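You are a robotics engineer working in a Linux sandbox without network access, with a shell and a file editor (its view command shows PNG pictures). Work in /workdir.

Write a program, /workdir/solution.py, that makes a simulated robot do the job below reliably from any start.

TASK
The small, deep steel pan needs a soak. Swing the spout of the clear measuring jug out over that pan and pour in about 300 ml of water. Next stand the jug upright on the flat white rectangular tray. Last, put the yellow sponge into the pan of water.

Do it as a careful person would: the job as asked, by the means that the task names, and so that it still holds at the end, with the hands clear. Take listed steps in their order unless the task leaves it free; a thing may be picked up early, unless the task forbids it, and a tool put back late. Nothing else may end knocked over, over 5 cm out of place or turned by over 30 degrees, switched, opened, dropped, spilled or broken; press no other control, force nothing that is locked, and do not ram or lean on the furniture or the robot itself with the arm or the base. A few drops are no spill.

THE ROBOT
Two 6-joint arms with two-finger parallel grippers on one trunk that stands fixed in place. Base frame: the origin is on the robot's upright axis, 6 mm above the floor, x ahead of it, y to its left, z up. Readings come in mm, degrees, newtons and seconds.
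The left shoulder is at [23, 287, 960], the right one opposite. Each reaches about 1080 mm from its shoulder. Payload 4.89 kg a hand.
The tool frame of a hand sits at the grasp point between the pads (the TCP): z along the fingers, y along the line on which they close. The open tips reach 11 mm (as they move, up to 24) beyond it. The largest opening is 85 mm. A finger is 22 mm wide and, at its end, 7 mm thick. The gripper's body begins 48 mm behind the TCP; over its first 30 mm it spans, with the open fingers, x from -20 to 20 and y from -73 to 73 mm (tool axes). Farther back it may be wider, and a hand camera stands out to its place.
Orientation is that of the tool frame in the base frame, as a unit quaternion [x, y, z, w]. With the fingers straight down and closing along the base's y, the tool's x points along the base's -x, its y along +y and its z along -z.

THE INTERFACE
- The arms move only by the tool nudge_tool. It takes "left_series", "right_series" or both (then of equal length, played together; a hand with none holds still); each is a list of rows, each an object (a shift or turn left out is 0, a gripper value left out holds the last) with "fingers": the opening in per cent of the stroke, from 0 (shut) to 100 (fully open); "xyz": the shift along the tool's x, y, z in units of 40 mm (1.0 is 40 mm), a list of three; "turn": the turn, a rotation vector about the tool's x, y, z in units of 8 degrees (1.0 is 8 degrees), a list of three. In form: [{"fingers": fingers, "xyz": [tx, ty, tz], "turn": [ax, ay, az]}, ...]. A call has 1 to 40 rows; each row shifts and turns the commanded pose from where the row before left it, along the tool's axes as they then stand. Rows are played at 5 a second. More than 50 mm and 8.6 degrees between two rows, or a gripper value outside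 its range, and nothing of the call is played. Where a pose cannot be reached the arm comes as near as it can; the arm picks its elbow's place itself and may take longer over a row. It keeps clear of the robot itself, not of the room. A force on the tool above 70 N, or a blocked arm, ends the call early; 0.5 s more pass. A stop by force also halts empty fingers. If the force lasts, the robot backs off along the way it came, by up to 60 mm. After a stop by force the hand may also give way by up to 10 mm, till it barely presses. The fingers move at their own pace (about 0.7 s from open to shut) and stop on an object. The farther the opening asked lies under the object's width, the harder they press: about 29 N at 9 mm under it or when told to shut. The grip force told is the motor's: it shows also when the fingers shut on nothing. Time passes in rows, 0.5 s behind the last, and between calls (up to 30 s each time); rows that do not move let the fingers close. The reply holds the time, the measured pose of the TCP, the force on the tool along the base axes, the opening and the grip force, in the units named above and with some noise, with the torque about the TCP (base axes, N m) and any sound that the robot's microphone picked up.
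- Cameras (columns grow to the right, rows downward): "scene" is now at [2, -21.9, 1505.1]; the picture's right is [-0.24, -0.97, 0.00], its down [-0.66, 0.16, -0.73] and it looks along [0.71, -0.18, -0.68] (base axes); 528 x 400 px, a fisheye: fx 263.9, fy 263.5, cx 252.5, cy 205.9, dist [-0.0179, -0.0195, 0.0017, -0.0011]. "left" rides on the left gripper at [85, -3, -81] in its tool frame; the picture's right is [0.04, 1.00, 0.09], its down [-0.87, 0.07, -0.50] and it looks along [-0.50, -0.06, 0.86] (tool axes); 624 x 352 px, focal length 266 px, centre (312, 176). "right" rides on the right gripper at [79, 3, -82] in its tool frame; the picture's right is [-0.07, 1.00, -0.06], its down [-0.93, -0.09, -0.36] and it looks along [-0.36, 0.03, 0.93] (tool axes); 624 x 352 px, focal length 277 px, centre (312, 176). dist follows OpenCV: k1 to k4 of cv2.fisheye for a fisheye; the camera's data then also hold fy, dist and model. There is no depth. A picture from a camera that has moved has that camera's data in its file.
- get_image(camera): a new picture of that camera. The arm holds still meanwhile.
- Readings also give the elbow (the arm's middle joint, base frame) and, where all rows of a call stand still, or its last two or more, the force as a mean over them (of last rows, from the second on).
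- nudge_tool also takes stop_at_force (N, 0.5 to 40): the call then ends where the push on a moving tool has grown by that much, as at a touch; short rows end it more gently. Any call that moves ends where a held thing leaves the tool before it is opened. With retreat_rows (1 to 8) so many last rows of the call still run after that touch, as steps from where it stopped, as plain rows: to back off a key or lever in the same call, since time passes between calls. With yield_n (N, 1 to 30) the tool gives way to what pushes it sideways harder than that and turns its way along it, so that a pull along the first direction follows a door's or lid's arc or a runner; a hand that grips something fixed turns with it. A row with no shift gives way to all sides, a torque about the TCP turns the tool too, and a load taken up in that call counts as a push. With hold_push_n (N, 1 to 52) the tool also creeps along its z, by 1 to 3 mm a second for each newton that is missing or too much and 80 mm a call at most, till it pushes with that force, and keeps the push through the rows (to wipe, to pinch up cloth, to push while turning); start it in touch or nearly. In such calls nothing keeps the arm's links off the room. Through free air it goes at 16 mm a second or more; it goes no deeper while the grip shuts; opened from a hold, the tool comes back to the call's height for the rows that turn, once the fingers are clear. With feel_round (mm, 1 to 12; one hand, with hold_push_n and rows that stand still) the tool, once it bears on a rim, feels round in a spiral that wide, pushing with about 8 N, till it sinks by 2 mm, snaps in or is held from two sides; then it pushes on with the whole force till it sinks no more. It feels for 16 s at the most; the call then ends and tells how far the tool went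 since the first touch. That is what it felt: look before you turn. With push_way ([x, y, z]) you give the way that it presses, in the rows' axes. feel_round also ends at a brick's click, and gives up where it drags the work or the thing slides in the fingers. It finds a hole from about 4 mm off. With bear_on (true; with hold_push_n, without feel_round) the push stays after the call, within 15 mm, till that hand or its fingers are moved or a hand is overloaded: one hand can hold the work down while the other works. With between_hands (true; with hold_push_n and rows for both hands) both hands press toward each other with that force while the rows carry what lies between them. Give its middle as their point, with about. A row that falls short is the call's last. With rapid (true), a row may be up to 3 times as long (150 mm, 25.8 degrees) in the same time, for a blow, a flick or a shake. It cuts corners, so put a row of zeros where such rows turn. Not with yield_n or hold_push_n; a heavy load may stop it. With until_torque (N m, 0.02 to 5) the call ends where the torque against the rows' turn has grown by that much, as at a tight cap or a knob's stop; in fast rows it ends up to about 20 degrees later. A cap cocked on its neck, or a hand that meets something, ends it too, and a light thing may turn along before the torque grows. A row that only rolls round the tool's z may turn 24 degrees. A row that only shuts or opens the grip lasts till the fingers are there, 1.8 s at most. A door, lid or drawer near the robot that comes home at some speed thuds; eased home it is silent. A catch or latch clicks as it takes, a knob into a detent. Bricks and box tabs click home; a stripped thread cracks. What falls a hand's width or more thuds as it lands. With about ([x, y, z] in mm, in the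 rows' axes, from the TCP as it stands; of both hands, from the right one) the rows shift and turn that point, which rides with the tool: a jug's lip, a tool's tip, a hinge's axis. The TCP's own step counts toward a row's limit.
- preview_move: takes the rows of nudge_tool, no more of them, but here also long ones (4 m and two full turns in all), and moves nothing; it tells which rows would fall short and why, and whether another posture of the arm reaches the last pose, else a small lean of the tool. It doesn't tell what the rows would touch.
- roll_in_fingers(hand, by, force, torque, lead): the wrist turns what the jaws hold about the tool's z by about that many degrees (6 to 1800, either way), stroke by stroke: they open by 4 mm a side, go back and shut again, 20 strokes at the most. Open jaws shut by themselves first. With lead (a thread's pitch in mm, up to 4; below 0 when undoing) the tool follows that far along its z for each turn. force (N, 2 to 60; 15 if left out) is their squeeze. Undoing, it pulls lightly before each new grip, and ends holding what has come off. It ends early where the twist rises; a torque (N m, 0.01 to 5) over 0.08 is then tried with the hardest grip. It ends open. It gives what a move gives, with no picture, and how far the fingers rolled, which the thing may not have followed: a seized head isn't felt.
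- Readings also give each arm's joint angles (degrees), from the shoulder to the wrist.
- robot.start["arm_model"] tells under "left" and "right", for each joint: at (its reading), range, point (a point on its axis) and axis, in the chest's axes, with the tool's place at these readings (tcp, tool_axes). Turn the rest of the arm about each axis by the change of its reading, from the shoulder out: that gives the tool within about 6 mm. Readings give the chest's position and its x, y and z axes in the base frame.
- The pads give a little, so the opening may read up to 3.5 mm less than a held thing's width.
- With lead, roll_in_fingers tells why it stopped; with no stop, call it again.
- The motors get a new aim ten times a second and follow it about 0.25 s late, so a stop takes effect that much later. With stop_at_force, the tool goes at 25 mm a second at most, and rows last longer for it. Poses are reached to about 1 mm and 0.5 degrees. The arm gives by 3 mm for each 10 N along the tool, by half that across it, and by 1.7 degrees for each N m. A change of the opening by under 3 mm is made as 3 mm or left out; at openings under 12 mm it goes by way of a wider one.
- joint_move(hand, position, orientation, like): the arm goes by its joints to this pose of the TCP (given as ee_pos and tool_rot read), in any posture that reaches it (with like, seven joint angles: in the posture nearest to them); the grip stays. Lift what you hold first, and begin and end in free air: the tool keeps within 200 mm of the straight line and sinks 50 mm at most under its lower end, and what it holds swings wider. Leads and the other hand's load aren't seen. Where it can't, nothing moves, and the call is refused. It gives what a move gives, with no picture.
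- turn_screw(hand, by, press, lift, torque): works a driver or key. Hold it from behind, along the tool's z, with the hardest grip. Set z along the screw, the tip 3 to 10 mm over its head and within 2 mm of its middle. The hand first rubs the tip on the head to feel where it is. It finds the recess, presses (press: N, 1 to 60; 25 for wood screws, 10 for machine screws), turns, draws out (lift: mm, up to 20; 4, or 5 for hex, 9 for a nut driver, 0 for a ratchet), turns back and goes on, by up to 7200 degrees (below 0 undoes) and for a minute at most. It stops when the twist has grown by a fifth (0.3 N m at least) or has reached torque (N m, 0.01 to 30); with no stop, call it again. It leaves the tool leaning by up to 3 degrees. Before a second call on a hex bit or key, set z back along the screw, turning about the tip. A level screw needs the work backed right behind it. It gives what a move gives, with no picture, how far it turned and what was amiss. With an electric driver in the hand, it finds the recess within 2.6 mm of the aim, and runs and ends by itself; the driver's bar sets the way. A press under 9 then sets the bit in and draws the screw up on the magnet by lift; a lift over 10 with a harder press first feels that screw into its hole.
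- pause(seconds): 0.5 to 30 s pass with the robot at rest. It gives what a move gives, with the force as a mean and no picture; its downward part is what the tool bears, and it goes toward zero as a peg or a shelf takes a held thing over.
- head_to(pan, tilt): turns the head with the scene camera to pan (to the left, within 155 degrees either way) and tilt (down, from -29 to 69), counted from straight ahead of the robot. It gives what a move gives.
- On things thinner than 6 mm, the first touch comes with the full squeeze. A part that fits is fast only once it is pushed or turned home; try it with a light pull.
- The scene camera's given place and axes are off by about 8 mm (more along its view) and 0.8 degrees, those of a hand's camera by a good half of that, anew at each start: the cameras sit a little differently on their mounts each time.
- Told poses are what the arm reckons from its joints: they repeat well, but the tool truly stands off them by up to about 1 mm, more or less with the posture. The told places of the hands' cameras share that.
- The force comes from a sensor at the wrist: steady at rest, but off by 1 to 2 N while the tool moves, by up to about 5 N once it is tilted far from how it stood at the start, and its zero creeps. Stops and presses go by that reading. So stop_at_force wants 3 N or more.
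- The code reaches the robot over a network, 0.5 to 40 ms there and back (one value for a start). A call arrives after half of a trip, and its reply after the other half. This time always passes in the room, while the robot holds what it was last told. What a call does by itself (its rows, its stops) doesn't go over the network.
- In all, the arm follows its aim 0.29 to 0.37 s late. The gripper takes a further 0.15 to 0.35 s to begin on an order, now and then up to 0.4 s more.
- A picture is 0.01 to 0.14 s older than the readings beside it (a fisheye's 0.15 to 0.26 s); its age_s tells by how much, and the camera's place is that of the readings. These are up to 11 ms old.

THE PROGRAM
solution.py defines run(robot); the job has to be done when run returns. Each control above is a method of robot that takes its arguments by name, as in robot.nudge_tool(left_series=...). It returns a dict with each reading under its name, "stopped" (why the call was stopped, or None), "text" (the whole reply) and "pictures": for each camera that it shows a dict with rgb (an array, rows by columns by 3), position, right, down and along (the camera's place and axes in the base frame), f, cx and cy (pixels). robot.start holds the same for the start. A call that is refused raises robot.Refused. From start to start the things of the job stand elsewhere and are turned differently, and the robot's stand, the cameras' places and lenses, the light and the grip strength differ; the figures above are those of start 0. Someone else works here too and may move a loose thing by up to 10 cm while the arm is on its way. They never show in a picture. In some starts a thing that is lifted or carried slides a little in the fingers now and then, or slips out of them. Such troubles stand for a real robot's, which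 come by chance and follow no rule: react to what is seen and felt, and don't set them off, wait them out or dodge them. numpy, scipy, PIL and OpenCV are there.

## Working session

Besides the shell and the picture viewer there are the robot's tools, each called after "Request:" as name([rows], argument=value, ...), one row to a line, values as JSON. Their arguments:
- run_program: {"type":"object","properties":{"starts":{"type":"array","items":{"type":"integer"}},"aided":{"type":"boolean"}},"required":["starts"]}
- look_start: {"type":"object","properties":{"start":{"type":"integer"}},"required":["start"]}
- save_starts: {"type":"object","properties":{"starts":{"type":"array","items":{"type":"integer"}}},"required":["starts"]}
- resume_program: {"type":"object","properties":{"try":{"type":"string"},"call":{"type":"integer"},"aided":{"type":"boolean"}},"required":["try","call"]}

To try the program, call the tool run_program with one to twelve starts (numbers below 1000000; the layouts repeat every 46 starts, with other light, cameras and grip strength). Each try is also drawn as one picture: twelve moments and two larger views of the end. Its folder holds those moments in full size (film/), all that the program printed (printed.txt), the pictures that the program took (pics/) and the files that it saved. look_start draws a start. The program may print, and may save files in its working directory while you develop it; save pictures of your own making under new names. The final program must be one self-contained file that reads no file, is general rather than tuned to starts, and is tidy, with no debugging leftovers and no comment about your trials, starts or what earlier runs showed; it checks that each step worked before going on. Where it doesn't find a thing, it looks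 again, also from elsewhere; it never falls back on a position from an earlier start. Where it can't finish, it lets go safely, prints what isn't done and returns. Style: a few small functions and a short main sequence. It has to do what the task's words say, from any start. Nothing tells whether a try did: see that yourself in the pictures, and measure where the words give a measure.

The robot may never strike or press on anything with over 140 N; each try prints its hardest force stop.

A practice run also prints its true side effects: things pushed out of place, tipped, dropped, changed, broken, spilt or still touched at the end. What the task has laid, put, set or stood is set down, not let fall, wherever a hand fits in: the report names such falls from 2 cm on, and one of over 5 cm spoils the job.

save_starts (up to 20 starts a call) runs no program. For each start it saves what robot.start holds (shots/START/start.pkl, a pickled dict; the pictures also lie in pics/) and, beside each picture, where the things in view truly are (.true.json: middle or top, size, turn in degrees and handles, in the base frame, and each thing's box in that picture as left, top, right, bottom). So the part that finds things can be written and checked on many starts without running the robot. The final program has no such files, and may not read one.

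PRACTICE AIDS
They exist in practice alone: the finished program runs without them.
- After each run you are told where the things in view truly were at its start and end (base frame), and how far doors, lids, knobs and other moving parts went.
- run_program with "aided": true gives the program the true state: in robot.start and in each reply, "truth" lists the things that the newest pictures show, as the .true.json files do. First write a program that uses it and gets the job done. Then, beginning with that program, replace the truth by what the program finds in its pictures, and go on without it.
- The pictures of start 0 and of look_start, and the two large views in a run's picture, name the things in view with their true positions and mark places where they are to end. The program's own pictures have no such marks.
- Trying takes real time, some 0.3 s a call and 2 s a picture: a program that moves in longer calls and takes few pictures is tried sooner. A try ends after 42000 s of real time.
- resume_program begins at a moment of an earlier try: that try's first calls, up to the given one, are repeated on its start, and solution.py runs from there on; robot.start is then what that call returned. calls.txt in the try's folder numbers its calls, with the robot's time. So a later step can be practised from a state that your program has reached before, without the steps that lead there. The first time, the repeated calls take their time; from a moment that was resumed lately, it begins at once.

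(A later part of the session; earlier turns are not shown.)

View /workdir/pics/a.png

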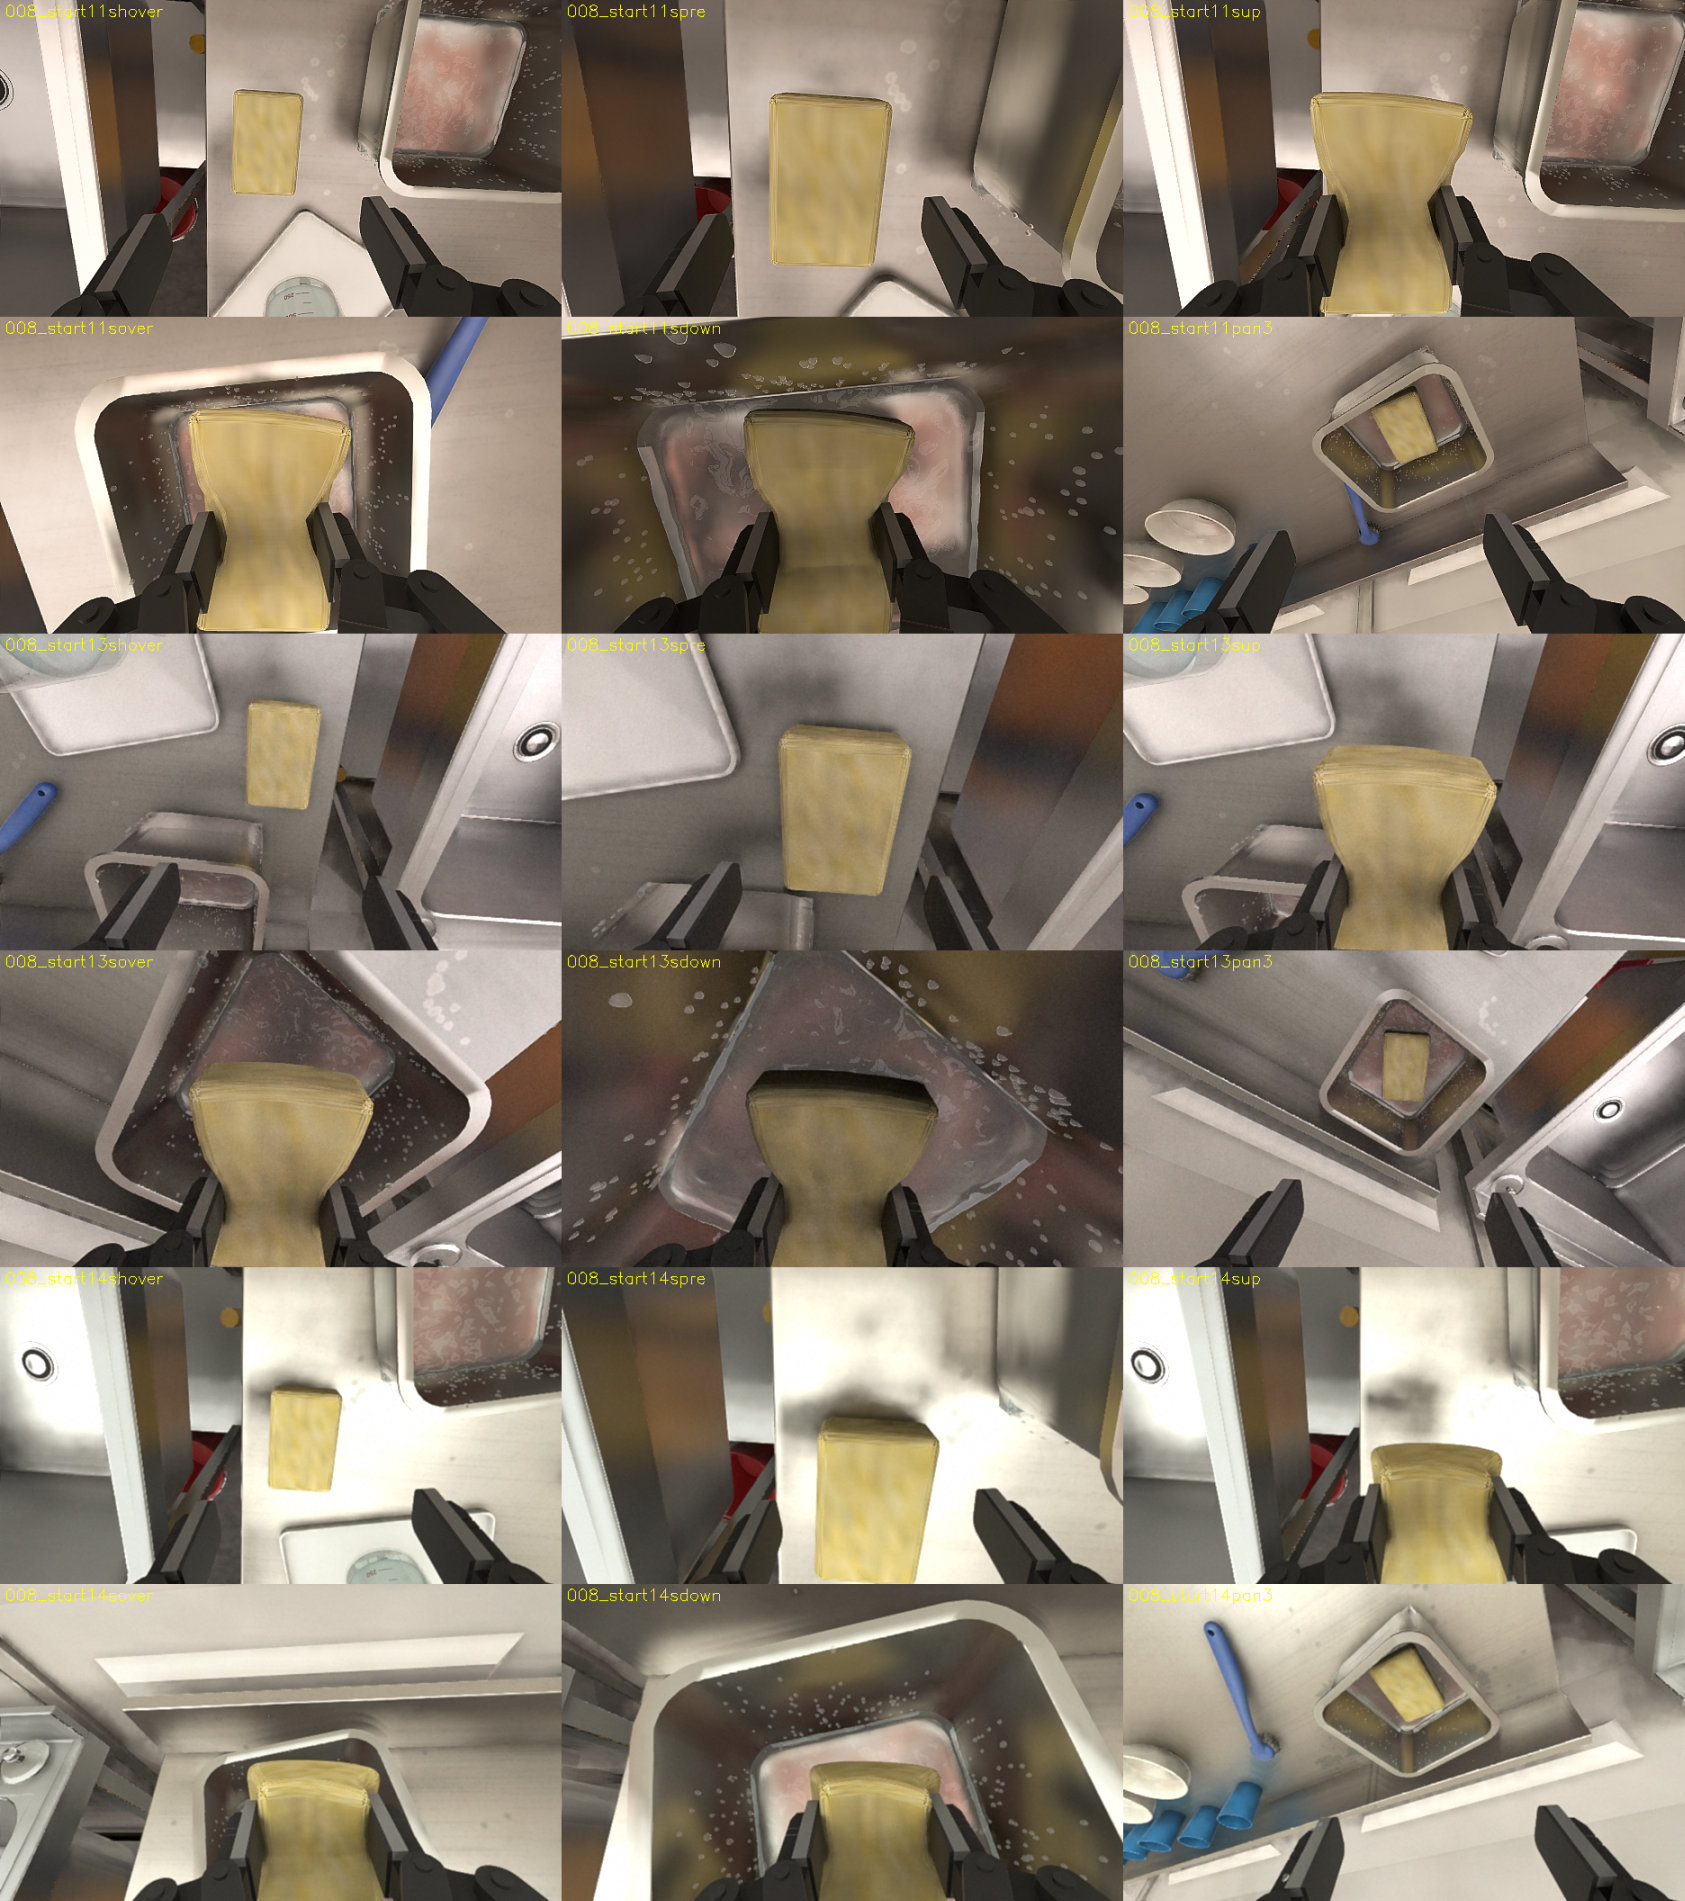

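View /workdir/pics/b.png

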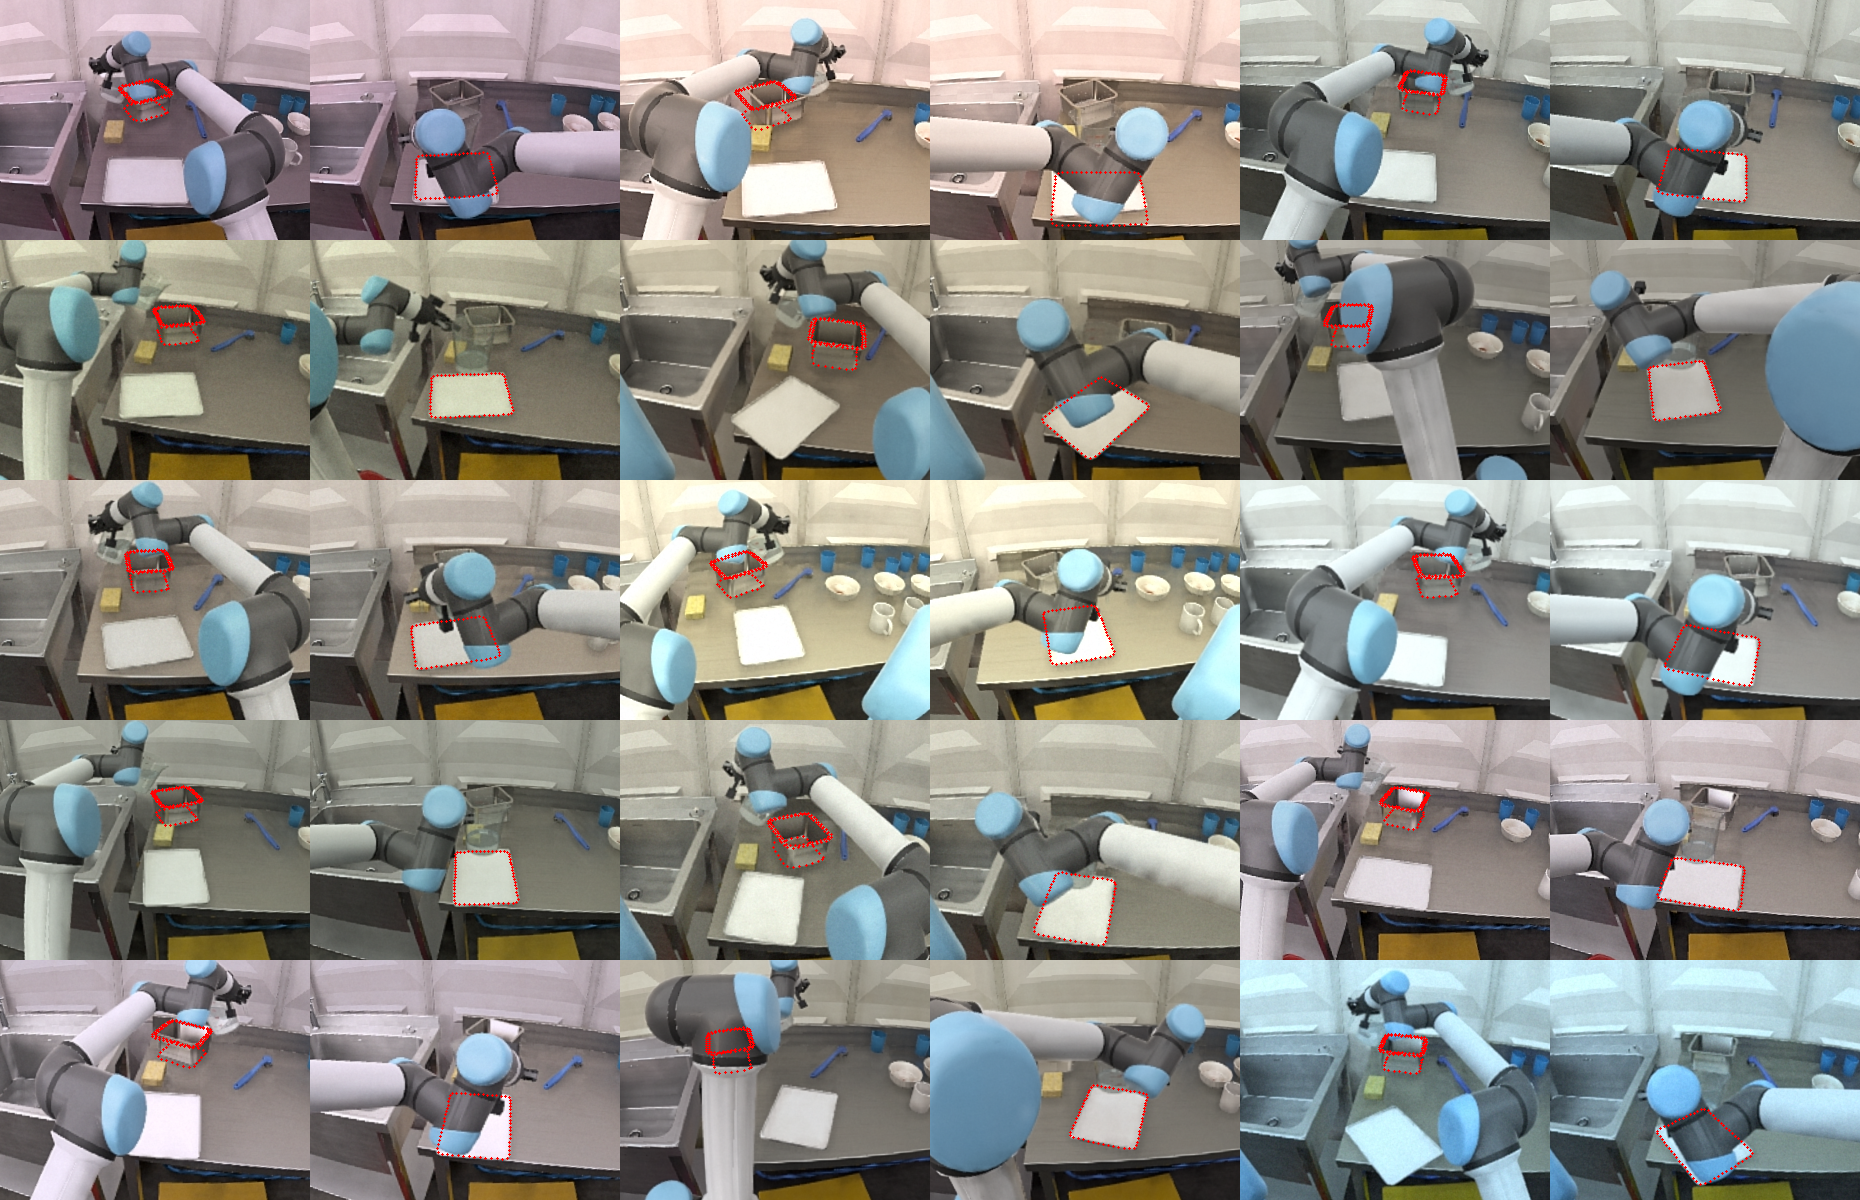

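```bash
cd /workdir && ls -la . src dev && cat src/a_head.py src/b_arm.py
```

```text
.:
total 64
drwxr-xr-x  8 agent agent  4096 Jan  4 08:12 .
drwxr-xr-x 22 root  root   4096 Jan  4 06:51 ..
drwxr-xr-x  2 agent agent  4096 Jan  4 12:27 dev
drwxr-xr-x  2 agent agent  4096 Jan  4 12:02 pics
drwxr-xr-x 21 agent agent  4096 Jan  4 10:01 runs
drwxr-xr-x 52 agent agent  4096 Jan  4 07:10 shots
-rw-r--r--  1 agent agent 28694 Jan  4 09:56 solution.py
drwxr-xr-x  2 agent agent  4096 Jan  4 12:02 src
drwxr-xr-x  3 agent agent  4096 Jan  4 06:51 start0

dev:
total 116
drwxr-xr-x 2 agent agent 4096 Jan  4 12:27 .
drwxr-xr-x 8 agent agent 4096 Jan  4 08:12 ..
-rw-r--r-- 1 agent agent 2767 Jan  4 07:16 base0.py
-rw-r--r-- 1 agent agent 2134 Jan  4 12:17 data.py
-rw-r--r-- 1 agent agent 1760 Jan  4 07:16 kin0.py
-rw-r--r-- 1 agent agent  748 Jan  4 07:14 mont.py
-rw-r--r-- 1 agent agent 1436 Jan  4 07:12 p1.py
-rw-r--r-- 1 agent agent 2184 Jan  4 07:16 p2.py
-rw-r--r-- 1 agent agent 1727 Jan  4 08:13 p3.py
-rw-r--r-- 1 agent agent 7744 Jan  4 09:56 p4.py
-rw-r--r-- 1 agent agent 1243 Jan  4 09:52 plantest.py
-rw-r--r-- 1 agent agent 1388 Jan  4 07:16 reach.py
-rw-r--r-- 1 agent agent 1584 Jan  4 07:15 rect.py
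-rw-r--r-- 1 agent agent  340 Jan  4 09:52 show.py
-rw-r--r-- 1 agent agent  698 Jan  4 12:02 stub.py
-rw-r--r-- 1 agent agent  910 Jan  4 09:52 t1.py
-rw-r--r-- 1 agent agent  785 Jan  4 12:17 t10.py
-rw-r--r-- 1 agent agent  807 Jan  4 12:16 t11.py
-rw-r--r-- 1 agent agent  964 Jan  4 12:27 t12.py
-rw-r--r-- 1 agent agent  571 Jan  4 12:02 t2.py
-rw-r--r-- 1 agent agent 1023 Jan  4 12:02 t3.py
-rw-r--r-- 1 agent agent 1594 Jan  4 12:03 t4.py
-rw-r--r-- 1 agent agent  885 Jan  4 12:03 t5.py
-rw-r--r-- 1 agent agent  882 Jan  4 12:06 t6.py
-rw-r--r-- 1 agent agent  412 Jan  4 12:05 t7.py
-rw-r--r-- 1 agent agent 2378 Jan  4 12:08 t8.py
-rw-r--r-- 1 agent agent 1201 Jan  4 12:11 t9.py
-rw-r--r-- 1 agent agent  856 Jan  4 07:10 tab.py

src:
total 44
drwxr-xr-x 2 agent agent  4096 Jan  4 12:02 .
drwxr-xr-x 8 agent agent  4096 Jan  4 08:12 ..
-rw-r--r-- 1 agent agent  3360 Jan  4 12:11 a_head.py
-rw-r--r-- 1 agent agent  8162 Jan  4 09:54 b_arm.py
-rw-r--r-- 1 agent agent 10340 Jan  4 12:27 c_see.py
-rw-r--r-- 1 agent agent  8792 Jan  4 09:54 d_plan.py
"""Pour 300 ml from the jug into the small pan, stand the jug on the tray, put the sponge in the pan.

Lengths are mm, angles degrees, poses 4x4 matrices in the base frame. A thing's place is
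(x, y, z, yaw) of the middle of its foot; the jug's x axis runs from its spout to its handle.
"""
from collections import namedtuple
from itertools import product

import cv2
import numpy as np
from scipy.ndimage import map_coordinates
from scipy.optimize import least_squares
from scipy.spatial.transform import Rotation, Slerp

POUR_ML = 300
TABLE_GUESS = 880                       # only starts the search; the cameras give the true height
JUG_HEIGHT, JUG_RIM, JUG_FOOT = 145, 60, 52
SPOUT = np.array([-70.0, 0, JUG_HEIGHT])
JUG_BORE, JUG_FLOOR = (49.4, 57), 6     # inner radius at foot and rim; thickness of the bottom
HANDLE = [[62, 0, 133.6], [83.5, 0, 133.6], [91, 0, 129.5], [96.6, 0, 120], [94.3, 0, 30]]
HANDLE_OUT = 96                       # from the jug's axis to the middle of the handle's bar
PAN_HEIGHT, PAN_FLANGE = 100, (96, 89, 30)          # half length, half width, corner radius
PAN_MOUTH, PAN_FOOT = (85.5, 78.5, 20), (80, 73, 18)
TRAY_HEIGHT, TRAY_EDGE = 12, (98, 128, 12)
SPONGE_HEIGHT, SPONGE_TOP = 35, (52.5, 32.5, 5)
CARRY_HEIGHT = 125                      # clears the crockery and the pan
READY_TILT, FULL_TILT = 25, 78
UP = np.array([0.0, 0, 1])


class Trouble(Exception):
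    """A step did not work."""


# ---------------------------------------------------------------- geometry

def heading(angle):
    a = np.radians(angle)
    return np.stack([np.cos(a), np.sin(a), np.zeros_like(a)], -1)


def bearing(vector):
    return np.degrees(np.arctan2(vector[..., 1], vector[..., 0]))


def wrap(angle, period=360):
    return (angle + period / 2) % period - period / 2


def dot(a, b):
    return np.sum(a * b, -1)


def pose(point, axes=np.eye(3)):
    point = np.asarray(point, float)
    result = np.zeros(point.shape[:-1] + (4, 4))
    result[..., :3, :3], result[..., :3, 3], result[..., 3, 3] = axes, point, 1
    return result


def apply(frame, points):
    return points @ np.swapaxes(frame[..., :3, :3], -1, -2) + frame[..., None, :3, 3]


def raised(frame, height):
    return pose(UP * height) @ frame


def place_pose(place):
    """Pose of (x, y, z, yaw), or of (x, y, z, yaw, tilt toward the spout)."""
    place = np.asarray(place, float)
    tilt = place[..., 4] if place.shape[-1] > 4 else 0 * place[..., 3]
    turn = Rotation.from_euler("ZY", np.stack([place[..., 3], -tilt], -1), degrees=True)
    return pose(place[..., :3], turn.as_matrix())


def tool_axes(way, pitch, camera_up=False):
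    """Fingers pointing along a heading, pitched down, closing level."""
    z = heading(way) * np.cos(np.radians(pitch)) - UP * np.sin(np.radians(pitch))
    y = heading(way - 90 if camera_up else way + 90)
    return np.column_stack([np.cross(y, z), y, z])


def gap(a, b):
    """Distance and angle between poses."""
    step = np.linalg.inv(a) @ b
    return (np.linalg.norm(step[..., :3, 3], axis=-1),
            np.degrees(Rotation.from_matrix(step[..., :3, :3]).magnitude()))


def outside(points, shape):
    """Signed distance from a rounded rectangle."""
    d = np.abs(points[..., :2]) - np.array(shape[:2]) + shape[2]
    return np.linalg.norm(np.maximum(d, 0), axis=-1) + np.minimum(d.max(-1), 0) - shape[2]


# ---------------------------------------------------------------- arms

ARM_BASE = np.array([60.0, -420, 960])  # the right arm's; the left arm is its mirror image
UPPER_ARM, FOREARM, WRIST_ASIDE, WRIST_LINK, TOOL_LENGTH, LINK_RADIUS = 425, 392, 134, 100, 242, 50
JOINT_LOW = np.array([-150, -80, 10, 20, 20, -169])
JOINT_HIGH = np.array([150, 100, 156, 255, 154, 169])
PARKED = np.array([-55.0, -25, 90, 65, 90, 0])
HAND_BALLS = np.array([[0, 0, -255, 55], [0, 0, -170, 40], [0, 0, -115, 40], [-42, 0, -98, 24],
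                       [0, 60, -65, 15], [0, -60, -65, 15]])        # x, y, z, radius in the tool frame
CAMERA_BALL = np.array([[88, 0, -94, 28]])
SENSOR_BACK = 142                       # from the TCP to the wrist's force sensor


def mirrored(side, frames):
    flip = np.diag([1, -1 if side == "left" else 1, 1, 1])
    return flip @ frames @ flip


def solve_arm(side, frames):
    """Joint angles (elbow up) for tool poses, and the middles of balls that cover the arm's links."""
    frames = mirrored(side, frames)
    x, y, z, point = (frames[..., :3, i] for i in range(4))
    wrist = point - TOOL_LENGTH * z - ARM_BASE
    out = np.maximum(np.linalg.norm(wrist[..., :2], axis=-1), WRIST_ASIDE)
    swing = bearing(wrist) - np.degrees(np.arcsin(WRIST_ASIDE / out))
    ahead, aside = heading(swing), heading(swing + 90)
    link = np.cross(z, aside)
    link /= np.linalg.norm(link, axis=-1, keepdims=True) + 1e-9
    end = wrist - WRIST_LINK * link
    r, h = dot(end, ahead), end[..., 2]
    elbow = np.arccos(np.clip((r * r + h * h - UPPER_ARM ** 2 - FOREARM ** 2)
                              / (2 * UPPER_ARM * FOREARM), -1, 1))
    shoulder = np.arctan2(r, h) - np.arctan2(FOREARM * np.sin(elbow), UPPER_ARM + FOREARM * np.cos(elbow))
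    nod = np.degrees(shoulder + elbow - np.arctan2(dot(link, ahead), link[..., 2])) + 90
    wag = np.arccos(np.clip(dot(z, aside), -1, 1))
    roll = np.arctan2(dot(link, y), -dot(link, x))
    joints = [swing, np.degrees(shoulder), np.degrees(elbow), wrap(nod - 100) + 100,
              np.degrees(wag), np.degrees(roll)]
    bend = UPPER_ARM * (ahead * np.sin(shoulder)[..., None] + UP * np.cos(shoulder)[..., None])
    links = [bend + 160 * aside - 10 * UP, *np.linspace(bend, end, 6), end + 60 * aside,
             end + WRIST_ASIDE * aside - 25 * link]
    return np.stack(joints, -1), (np.stack(links, -2) + ARM_BASE) * [1, -1 if side == "left" else 1, 1]


def tool_pose(side, joints):
    swing, shoulder, elbow, nod, wag, roll = joints
    aside = heading(swing + 90)

    def leaning(angle):
        return heading(swing) * np.sin(np.radians(angle)) + UP * np.cos(np.radians(angle))

    link = leaning(shoulder + elbow - nod + 90)
    z = np.cross(aside, link) * np.sin(np.radians(wag)) + aside * np.cos(np.radians(wag))
    x = Rotation.from_rotvec(z * roll, degrees=True).apply(-link)
    point = (ARM_BASE + UPPER_ARM * leaning(shoulder) + FOREARM * leaning(shoulder + elbow)
             + WRIST_ASIDE * aside + WRIST_LINK * link + TOOL_LENGTH * z)
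    return mirrored(side, pose(point, np.column_stack([x, np.cross(z, x), z])))


def lowest(frames, balls):
    return (apply(frames, balls[:, :3])[..., 2] - balls[:, 3]).min(-1)


def joint_room(joints):
    return np.minimum(joints - JOINT_LOW, JOINT_HIGH - joints).min(-1)


def jug_clearance(side, frames, jug):
    """Room between the arm at these poses and the standing jug."""
    balls = np.concatenate([solve_arm(side, frames)[1], apply(frames, HAND_BALLS[:4, :3])], -2) - jug[:3]
    beside, above = np.linalg.norm(balls[..., :2], axis=-1) - JUG_RIM - 20, balls[..., 2] - JUG_HEIGHT
    return np.hypot(np.maximum(beside, 0), np.maximum(above, 0)).min(-1) - LINK_RADIUS


def leeway(side, path, table):
    """Degrees left to the nearest joint limit along a path; below 0 if the path can't be used."""
    joints, links = solve_arm(side, path)
    if (min(links[..., 2].min() - LINK_RADIUS, lowest(path, HAND_BALLS).min()) < table + 92
            or lowest(path, CAMERA_BALL).min() < table + 42
            or np.abs(np.diff(joints, axis=0)).max(initial=0) > 60):
        return -99
    return joint_room(joints).min()


class Hand:
    """One arm, with the pose it was last told to take."""

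    def __init__(self, robot, side):
        self.robot, self.side, self.reply = robot, side, robot.start
        self.aim = self.measured()
        self.mount = np.linalg.inv(self.aim) @ camera_pose(robot.start["pictures"][side])
        self.lens_shift = None

    def read(self, name):
        return np.array(self.reply[f"{self.side}_{name}"])

    def measured(self):
        return pose(self.read("ee_pos"), Rotation.from_quat(self.read("tool_rot")).as_matrix())

    def play(self, frames, opening=None, touch=None):
        """One call through these poses. False if a touch stopped it."""
        rows = []
        for before, after in zip([self.aim, *frames], frames):
            step = np.linalg.inv(before) @ after
            turn = Rotation.from_matrix(step[:3, :3]).as_rotvec(degrees=True)
            rows.append({"xyz": (step[:3, 3] / 40).tolist(), "turn": (turn / 8).tolist()})
            if opening is not None:
                rows[-1]["fingers"] = min(100.0, opening / 0.85)
        options = {"stop_at_force": touch} if touch else {}
        self.reply = self.robot.nudge_tool(**{f"{self.side}_series": rows}, **options)
        distance, angle = gap(frames[-1], self.measured())
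        astray = self.reply["stopped"] or distance > 5 or angle > 3
        self.aim = self.measured() if astray else frames[-1]
        if not touch and (self.reply["stopped"] or distance > 15 or angle > 6):
            raise Trouble(f"the {self.side} arm fell short: {self.reply['stopped'] or 'out of reach'}")
        return not self.reply["stopped"]

    def follow(self, path, speed=40, spin=7.5, opening=None, touch=None, ease=True):
        """Move through poses, at most speed mm and spin degrees a row. False if a touch stopped it."""
        path = np.array([self.aim, *path])
        distance, angle = gap(path[:-1], path[1:])
        rows = np.cumsum([0, *(np.maximum(distance / speed, angle / spin) + 1e-6)])
        turning = Slerp(rows, Rotation.from_matrix(path[:, :3, :3]))
        ramp = 4 if ease and not touch else 1
        calls = int(np.ceil(rows[-1] / (40 - ramp)))
        count = int(np.ceil(rows[-1] / calls)) + ramp - 1
        pace = np.minimum(np.minimum(np.arange(1, count + 1), np.arange(count, 0, -1)), ramp)
        for call in range(calls):
            at = np.minimum((call + np.cumsum(pace) / pace.sum()) / calls, 1) * rows[-1]
            points = np.column_stack([np.interp(at, rows, path[:, i, 3]) for i in range(3)])
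            if not self.play(pose(points, turning(at).as_matrix()), opening, touch):
                return False
        return True

    def travel(self, goal, table, opening=None):
        """Go to a far pose by even joint motion, above everything on the table."""
        ends, _ = solve_arm(self.side, np.array([self.aim, goal]))
        path = np.array([tool_pose(self.side, joints) for joints in np.linspace(*ends, 30)])
        low = lowest(path, np.vstack([HAND_BALLS, CAMERA_BALL, [0, 0, 0, 30]]))
        floor = np.minimum(table + JUG_HEIGHT + 40, np.linspace(low[0], low[-1], 30))
        path[:, 2, 3] += np.maximum(floor - low, 0)
        self.follow(path[1:], opening=opening)

    def park(self, table):
        goal = tool_pose(self.side, PARKED)
        if gap(self.aim, goal)[0] > 10:
            self.travel(goal, table)

    def grip(self, opening):
        """Set the fingers and give the opening they came to."""
        self.play([self.aim] * 3, opening)
        return float(self.read("gripper_width"))

    def moment(self, readings=8):
        """Mean torque about the wrist sensor (N m). Unlike the force, it repeats from move to move."""
        moments = []
        for _ in range(readings):
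            self.reply = self.robot.pause(seconds=0.5)
            arm = self.aim[:3, 2] * SENSOR_BACK / 1000
            moments.append(self.read("torque") + np.cross(arm, self.read("mean force")))
        return np.mean(moments, axis=0)
```

```bash
cd /workdir && cat src/c_see.py
```

```text
# ---------------------------------------------------------------- seeing

def camera_pose(picture):
    axes = np.column_stack([picture["right"], picture["down"], picture["along"]])
    return pose(picture["position"], Rotation.from_matrix(axes).as_matrix())


class View:
    """A picture with its camera, its colours and the directions of its edges, however faint."""

    def __init__(self, picture, lens_shift=(0, 0, 0)):
        self.picture, self.pose = picture, camera_pose(picture) @ pose(lens_shift)
        opponents = np.array([[1, 1, 1], [3, -3, 0], [1.5, 1.5, -3]]) / 3      # light, red, yellow
        colour = (np.log(picture["rgb"] + 15.0) @ opponents.T).astype(np.float32)
        self.colour = cv2.GaussianBlur(colour - np.median(colour, axis=(0, 1)), (0, 0), 0.7)
        slope = cv2.Sobel(self.colour, -1, 1, 0) + 1j * cv2.Sobel(self.colour, -1, 0, 1)
        slope /= np.median(np.abs(slope), axis=(0, 1)) + 0.004
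        field = (slope ** 2).sum(-1) / ((np.abs(slope) ** 2).sum(-1) + NOISE)
        field = np.dstack([field.real, field.imag]).astype(np.float32)
        self.edges = {blur: cv2.GaussianBlur(field, (0, 0), blur) for blur in (1, 2, 4)}

    def project(self, points):
        """Pixels, as complex numbers, of points in the camera's frame."""
        lens, side, depth = self.picture, points[..., 0] + 1j * points[..., 1], points[..., 2]
        if lens.get("model") != "fisheye":
            return lens["f"] * side / np.maximum(depth, 1) + complex(lens["cx"] - 0.5, lens["cy"] - 0.5)
        off_axis = np.abs(side) + 1e-6
        angle = np.arctan2(off_axis, depth)
        side *= angle * np.polyval([*lens["dist"][::-1], 1], angle ** 2) / off_axis
        return lens["f"] * side.real + lens["cx"] + 1j * (lens["fy"] * side.imag + lens["cy"])

    def pixels(self, frames, points):
        return self.project(apply((np.linalg.inv(self.pose) @ frames).astype(np.float32), np.float32(points)))

    def support(self, frames, segments, blur):
        """How well the picture's edges run along short segments (..., 2, 3) given in these frames."""
        a, b = (self.pixels(frames, segments[..., end, :]) for end in (0, 1))
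        length = np.abs(b - a) + 1e-6
        way, weight = ((b - a) / length) ** 2, np.minimum(length, np.median(length, -1, keepdims=True))
        field = sample(self.edges[blur], (a + b) / 2)
        return np.average(-field[..., 0] * way.real - field[..., 1] * way.imag, -1, weight)

    def share(self, frames, shape, height, tint):
        """The share of a level ring's points that show a tint."""
        colours = sample(self.colour, self.pixels(frames, ring(shape, height, 12)[:, 0]))
        return np.clip(3 - 2 * (np.abs(colours - tint[0]) / tint[1]).max(-1), 0, 1).mean(-1)

    def stands_out(self, frames, shape, height, tint):
        """Near 1 where a level face shows a tint and its surroundings don't."""
        return (self.share(frames, np.subtract(shape, 14), height, tint)
                * (1 - self.share(frames, np.add(shape, 40), height, tint) ** 2))


NOISE = 10
WATER = np.array([[0.2, -0.065, -0.045], [0.6, 0.035, 0.055]])    # tints: light, red, yellow, and their play
STEEL = np.array([[-0.4, 0.1, 0.15], [1.3, 0.2, 0.25]])
WHITE = np.array([[0.8, -0.03, -0.05], [0.55, 0.08, 0.1]])
YELLOW = np.array([[0.4, 0.04, 0.35], [0.55, 0.1, 0.15]])


def sample(image, pixels):
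    return cv2.remap(image, np.float32(pixels.real), np.float32(pixels.imag), cv2.INTER_LINEAR)


def strokes(corners, count):
    """A line through corners, cut into segments of one length."""
    corners = np.asarray(corners, float)
    along = np.cumsum([0, *np.linalg.norm(np.diff(corners, axis=0), axis=1)])
    points = np.column_stack([np.interp(np.linspace(0, along[-1], count + 1), along, c) for c in corners.T])
    return np.stack([points[:-1], points[1:]], 1)


def ring(shape, height, count):
    """Segments round a level rounded rectangle."""
    way = heading(np.arange(2.5, 363, 5))
    return strokes(np.sign(way) * np.subtract(shape, shape[2]) + way * shape[2] + UP * height, count)


def both_sides(segments):
    return np.concatenate([segments, segments * [1, -1, 1]])


def climb(score, guess, spread, steps, seeds, blur):
    """The values within spread of a guess that score best. steps: rows that each move a pixel's worth."""
    dice = np.random.default_rng(0)
    values = guess + spread * dice.uniform(-1, 1, (seeds, len(guess)))
    values[0] = guess
    scores = np.concatenate([score(part, blur) for part in np.array_split(values, seeds // 2000 + 1)])
    for keep, size in zip(np.geomspace(300, 1, 20).astype(int), np.geomspace(blur, 0.2, 20)):
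        values = values[np.argsort(-scores)[:keep], None]
        trials = values + size * dice.normal(size=(keep, 10 + 600 // keep, len(guess))) @ steps
        leaps = np.where(dice.integers(len(guess), size=trials.shape[:2] + (1,)) == np.arange(len(guess)),
                         guess + spread * dice.uniform(-1, 1, trials.shape), values)
        trials[:, ::3], trials[:, :1] = leaps[:, ::3], values
        trials = np.clip(trials, guess - spread, guess + spread)
        scores = score(trials.reshape(-1, len(guess)), 4 if size > 2.5 else 2 if size > 1.2 else 1).reshape(keep, -1)
        values, scores = trials[np.arange(keep), scores.argmax(1)], scores.max(1)
    return values[0], scores[0]


PADS = both_sides(np.concatenate([          # edges of the open fingers' pads in the tool frame
    strokes([[7.3, 42.6, 11], [-7.3, 42.6, 11], [-11, 42.6, 7.6], [-11, 42.6, -26.3]], 18),
    strokes([[11, 43.9, -26.3], [11, 43.9, 7.6]], 8), strokes([[11, 49, -26.3], [11, 49, 7.6]], 8),
    strokes([[11, 43.5, 7.6], [11, 48, 7.6]], 6), strokes([[11, 44.5, -26.3], [11, 48, -26.3]], 6)]))


def lens_error(picture, mount):
    """How far a hand's camera sits from its told place, judged by the open fingers in its picture."""
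    view = View(picture)
    return climb(lambda shifts, blur: view.support(view.pose @ pose(-shifts) @ np.linalg.inv(mount), PADS, blur),
                 np.zeros(3), np.array([18, 18, 28]), np.diag([0.4, 0.4, 0.8]), 6000, 4)


def eye_in(frames, view):
    return np.einsum("nji,nj->ni", frames[:, :3, :3], view.pose[:3, 3] - frames[:, :3, 3])[:, None, None]


def near_side(segments, eye):
    """A ring's segments, with those that face away from the eye shrunk to nothing."""
    outward = np.cross(segments[:, 1:] - segments[:, :1], UP)
    return np.where(dot(eye - segments[:, :1], outward)[..., None] > 0, segments, segments[:, :1])


def flanks(middle, thick, wide, eye):
    """The two sides, as the eye sees them, of an oval tube along segments in the x-z plane."""
    across = np.cross(middle[:, 1:] - middle[:, :1], [0, 1, 0])
    across /= np.linalg.norm(across, axis=-1, keepdims=True)
    seen = dot(eye - middle, across) / thick + 1j * eye[..., 1] / wide
    sides = [(1 + sign * np.sqrt(np.maximum(np.abs(seen) ** 2 - 1, 0))) * seen / np.maximum(np.abs(seen), 1) ** 2
             for sign in (1j, -1j)]
    return [middle + (thick * side.real)[..., None] * across + (wide * side.imag)[..., None] * [0, 1, 0]
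            for side in sides]


def joined(count, *parts):
    return np.concatenate([np.broadcast_to(part, (count, *part.shape[-3:])) for part in parts], 1, dtype=np.float32)


def bore(height):
    return np.interp(height, [0, JUG_HEIGHT], JUG_BORE)


def jug_match(view, places, blur):
    """Support for jugs at (x, y, z, yaw, water level)."""
    frames, level = place_pose(places[:, :4]), places[:, 4, None, None, None]
    eye, circle, angle = eye_in(frames, view), ring((1, 1, 1), 0, 24), np.arange(0.0, 361, 5)
    rim = heading(angle) * (JUG_RIM - 1.2 + 11 * np.exp(-((angle - 180) / 18) ** 2))[:, None] + UP * JUG_HEIGHT
    axis = strokes([UP * 5, UP * 135], 10)
    wall = bore(axis[..., 2]) + 1.2
    body = joined(len(places), strokes(rim, 40), circle * (JUG_FOOT - 1.2) + UP * 4.5,
                  circle * (bore(level) - 0.3) + UP * level, *flanks(axis, wall, wall, eye))
    handle = joined(len(places), *flanks(strokes(HANDLE, 18), 5, 11.5, eye),
                    strokes([[101.5, -9, 120], [101.5, 9, 120]], 3), strokes(rim[31:42], 8))
    edges = 0.7 * view.support(frames, body, blur) + 0.3 * view.support(frames, handle, blur)
    if eye[..., 2].mean() < 2 * JUG_HEIGHT:         # from the side, the water takes any colour behind it
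        return edges
    return edges * view.stands_out(frames, [JUG_FOOT] * 3, level.mean(), WATER)


def pan_match(view, places, blur):
    frames = place_pose(places)
    foot = near_side(ring(PAN_FOOT, 2, 24), eye_in(frames, view))
    return view.support(frames, joined(
        len(places), ring(PAN_FLANGE, PAN_HEIGHT, 40), ring(PAN_MOUTH, PAN_HEIGHT, 40), foot), blur) * view.share(frames, PAN_FOOT, PAN_HEIGHT, STEEL)


def tray_match(view, places, blur):
    frames = place_pose(places)
    return view.support(frames, ring(TRAY_EDGE, TRAY_HEIGHT, 60), blur) * view.share(frames, np.subtract(TRAY_EDGE, 14), 0, WHITE)


def sponge_match(view, places, blur):
    frames = place_pose(places)
    foot = near_side(ring(SPONGE_TOP, 2, 30), eye_in(frames, view))
    edges = view.support(frames, joined(len(places), ring(SPONGE_TOP, SPONGE_HEIGHT - 1, 30), foot), blur)
    return (0.3 + 0.7 * edges) * view.stands_out(frames, SPONGE_TOP, SPONGE_HEIGHT, YELLOW)


def mug_match(view, places, blur):
    return view.support(place_pose(places), ring([MUG_RADIUS] * 3, MUG_HEIGHT, 24), blur)


MATCH = {"tray": tray_match, "sponge": sponge_match, "pan": pan_match, "jug": jug_match, "mug": mug_match}


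def locate(views, name, guess, spread, taken=()):
    """The thing's best place within spread of a guess, away from places taken, and how well it matches."""
    def score(places, blur):
        free = np.prod([np.linalg.norm(places[:, :2] - place[:2], axis=1) > 75 for place in taken], 0)
        return free * np.mean([MATCH[name](view, places, blur) for view in views], 0)

    ray = guess[:3] - views[0].pose[:3, 3]
    pixel = np.linalg.norm(ray) / views[0].picture["f"]
    steps = np.eye(len(guess)) * pixel
    steps[2, :3] = ray / np.linalg.norm(ray) * 2 * pixel * (spread[2] > 0)
    seeds = int(np.clip(3 * (spread[0] / pixel) ** 2, 3000, 60000))
    return climb(score, guess, np.array(spread[:len(guess)]), steps, seeds, 4 if pixel < 2 else 2)
```

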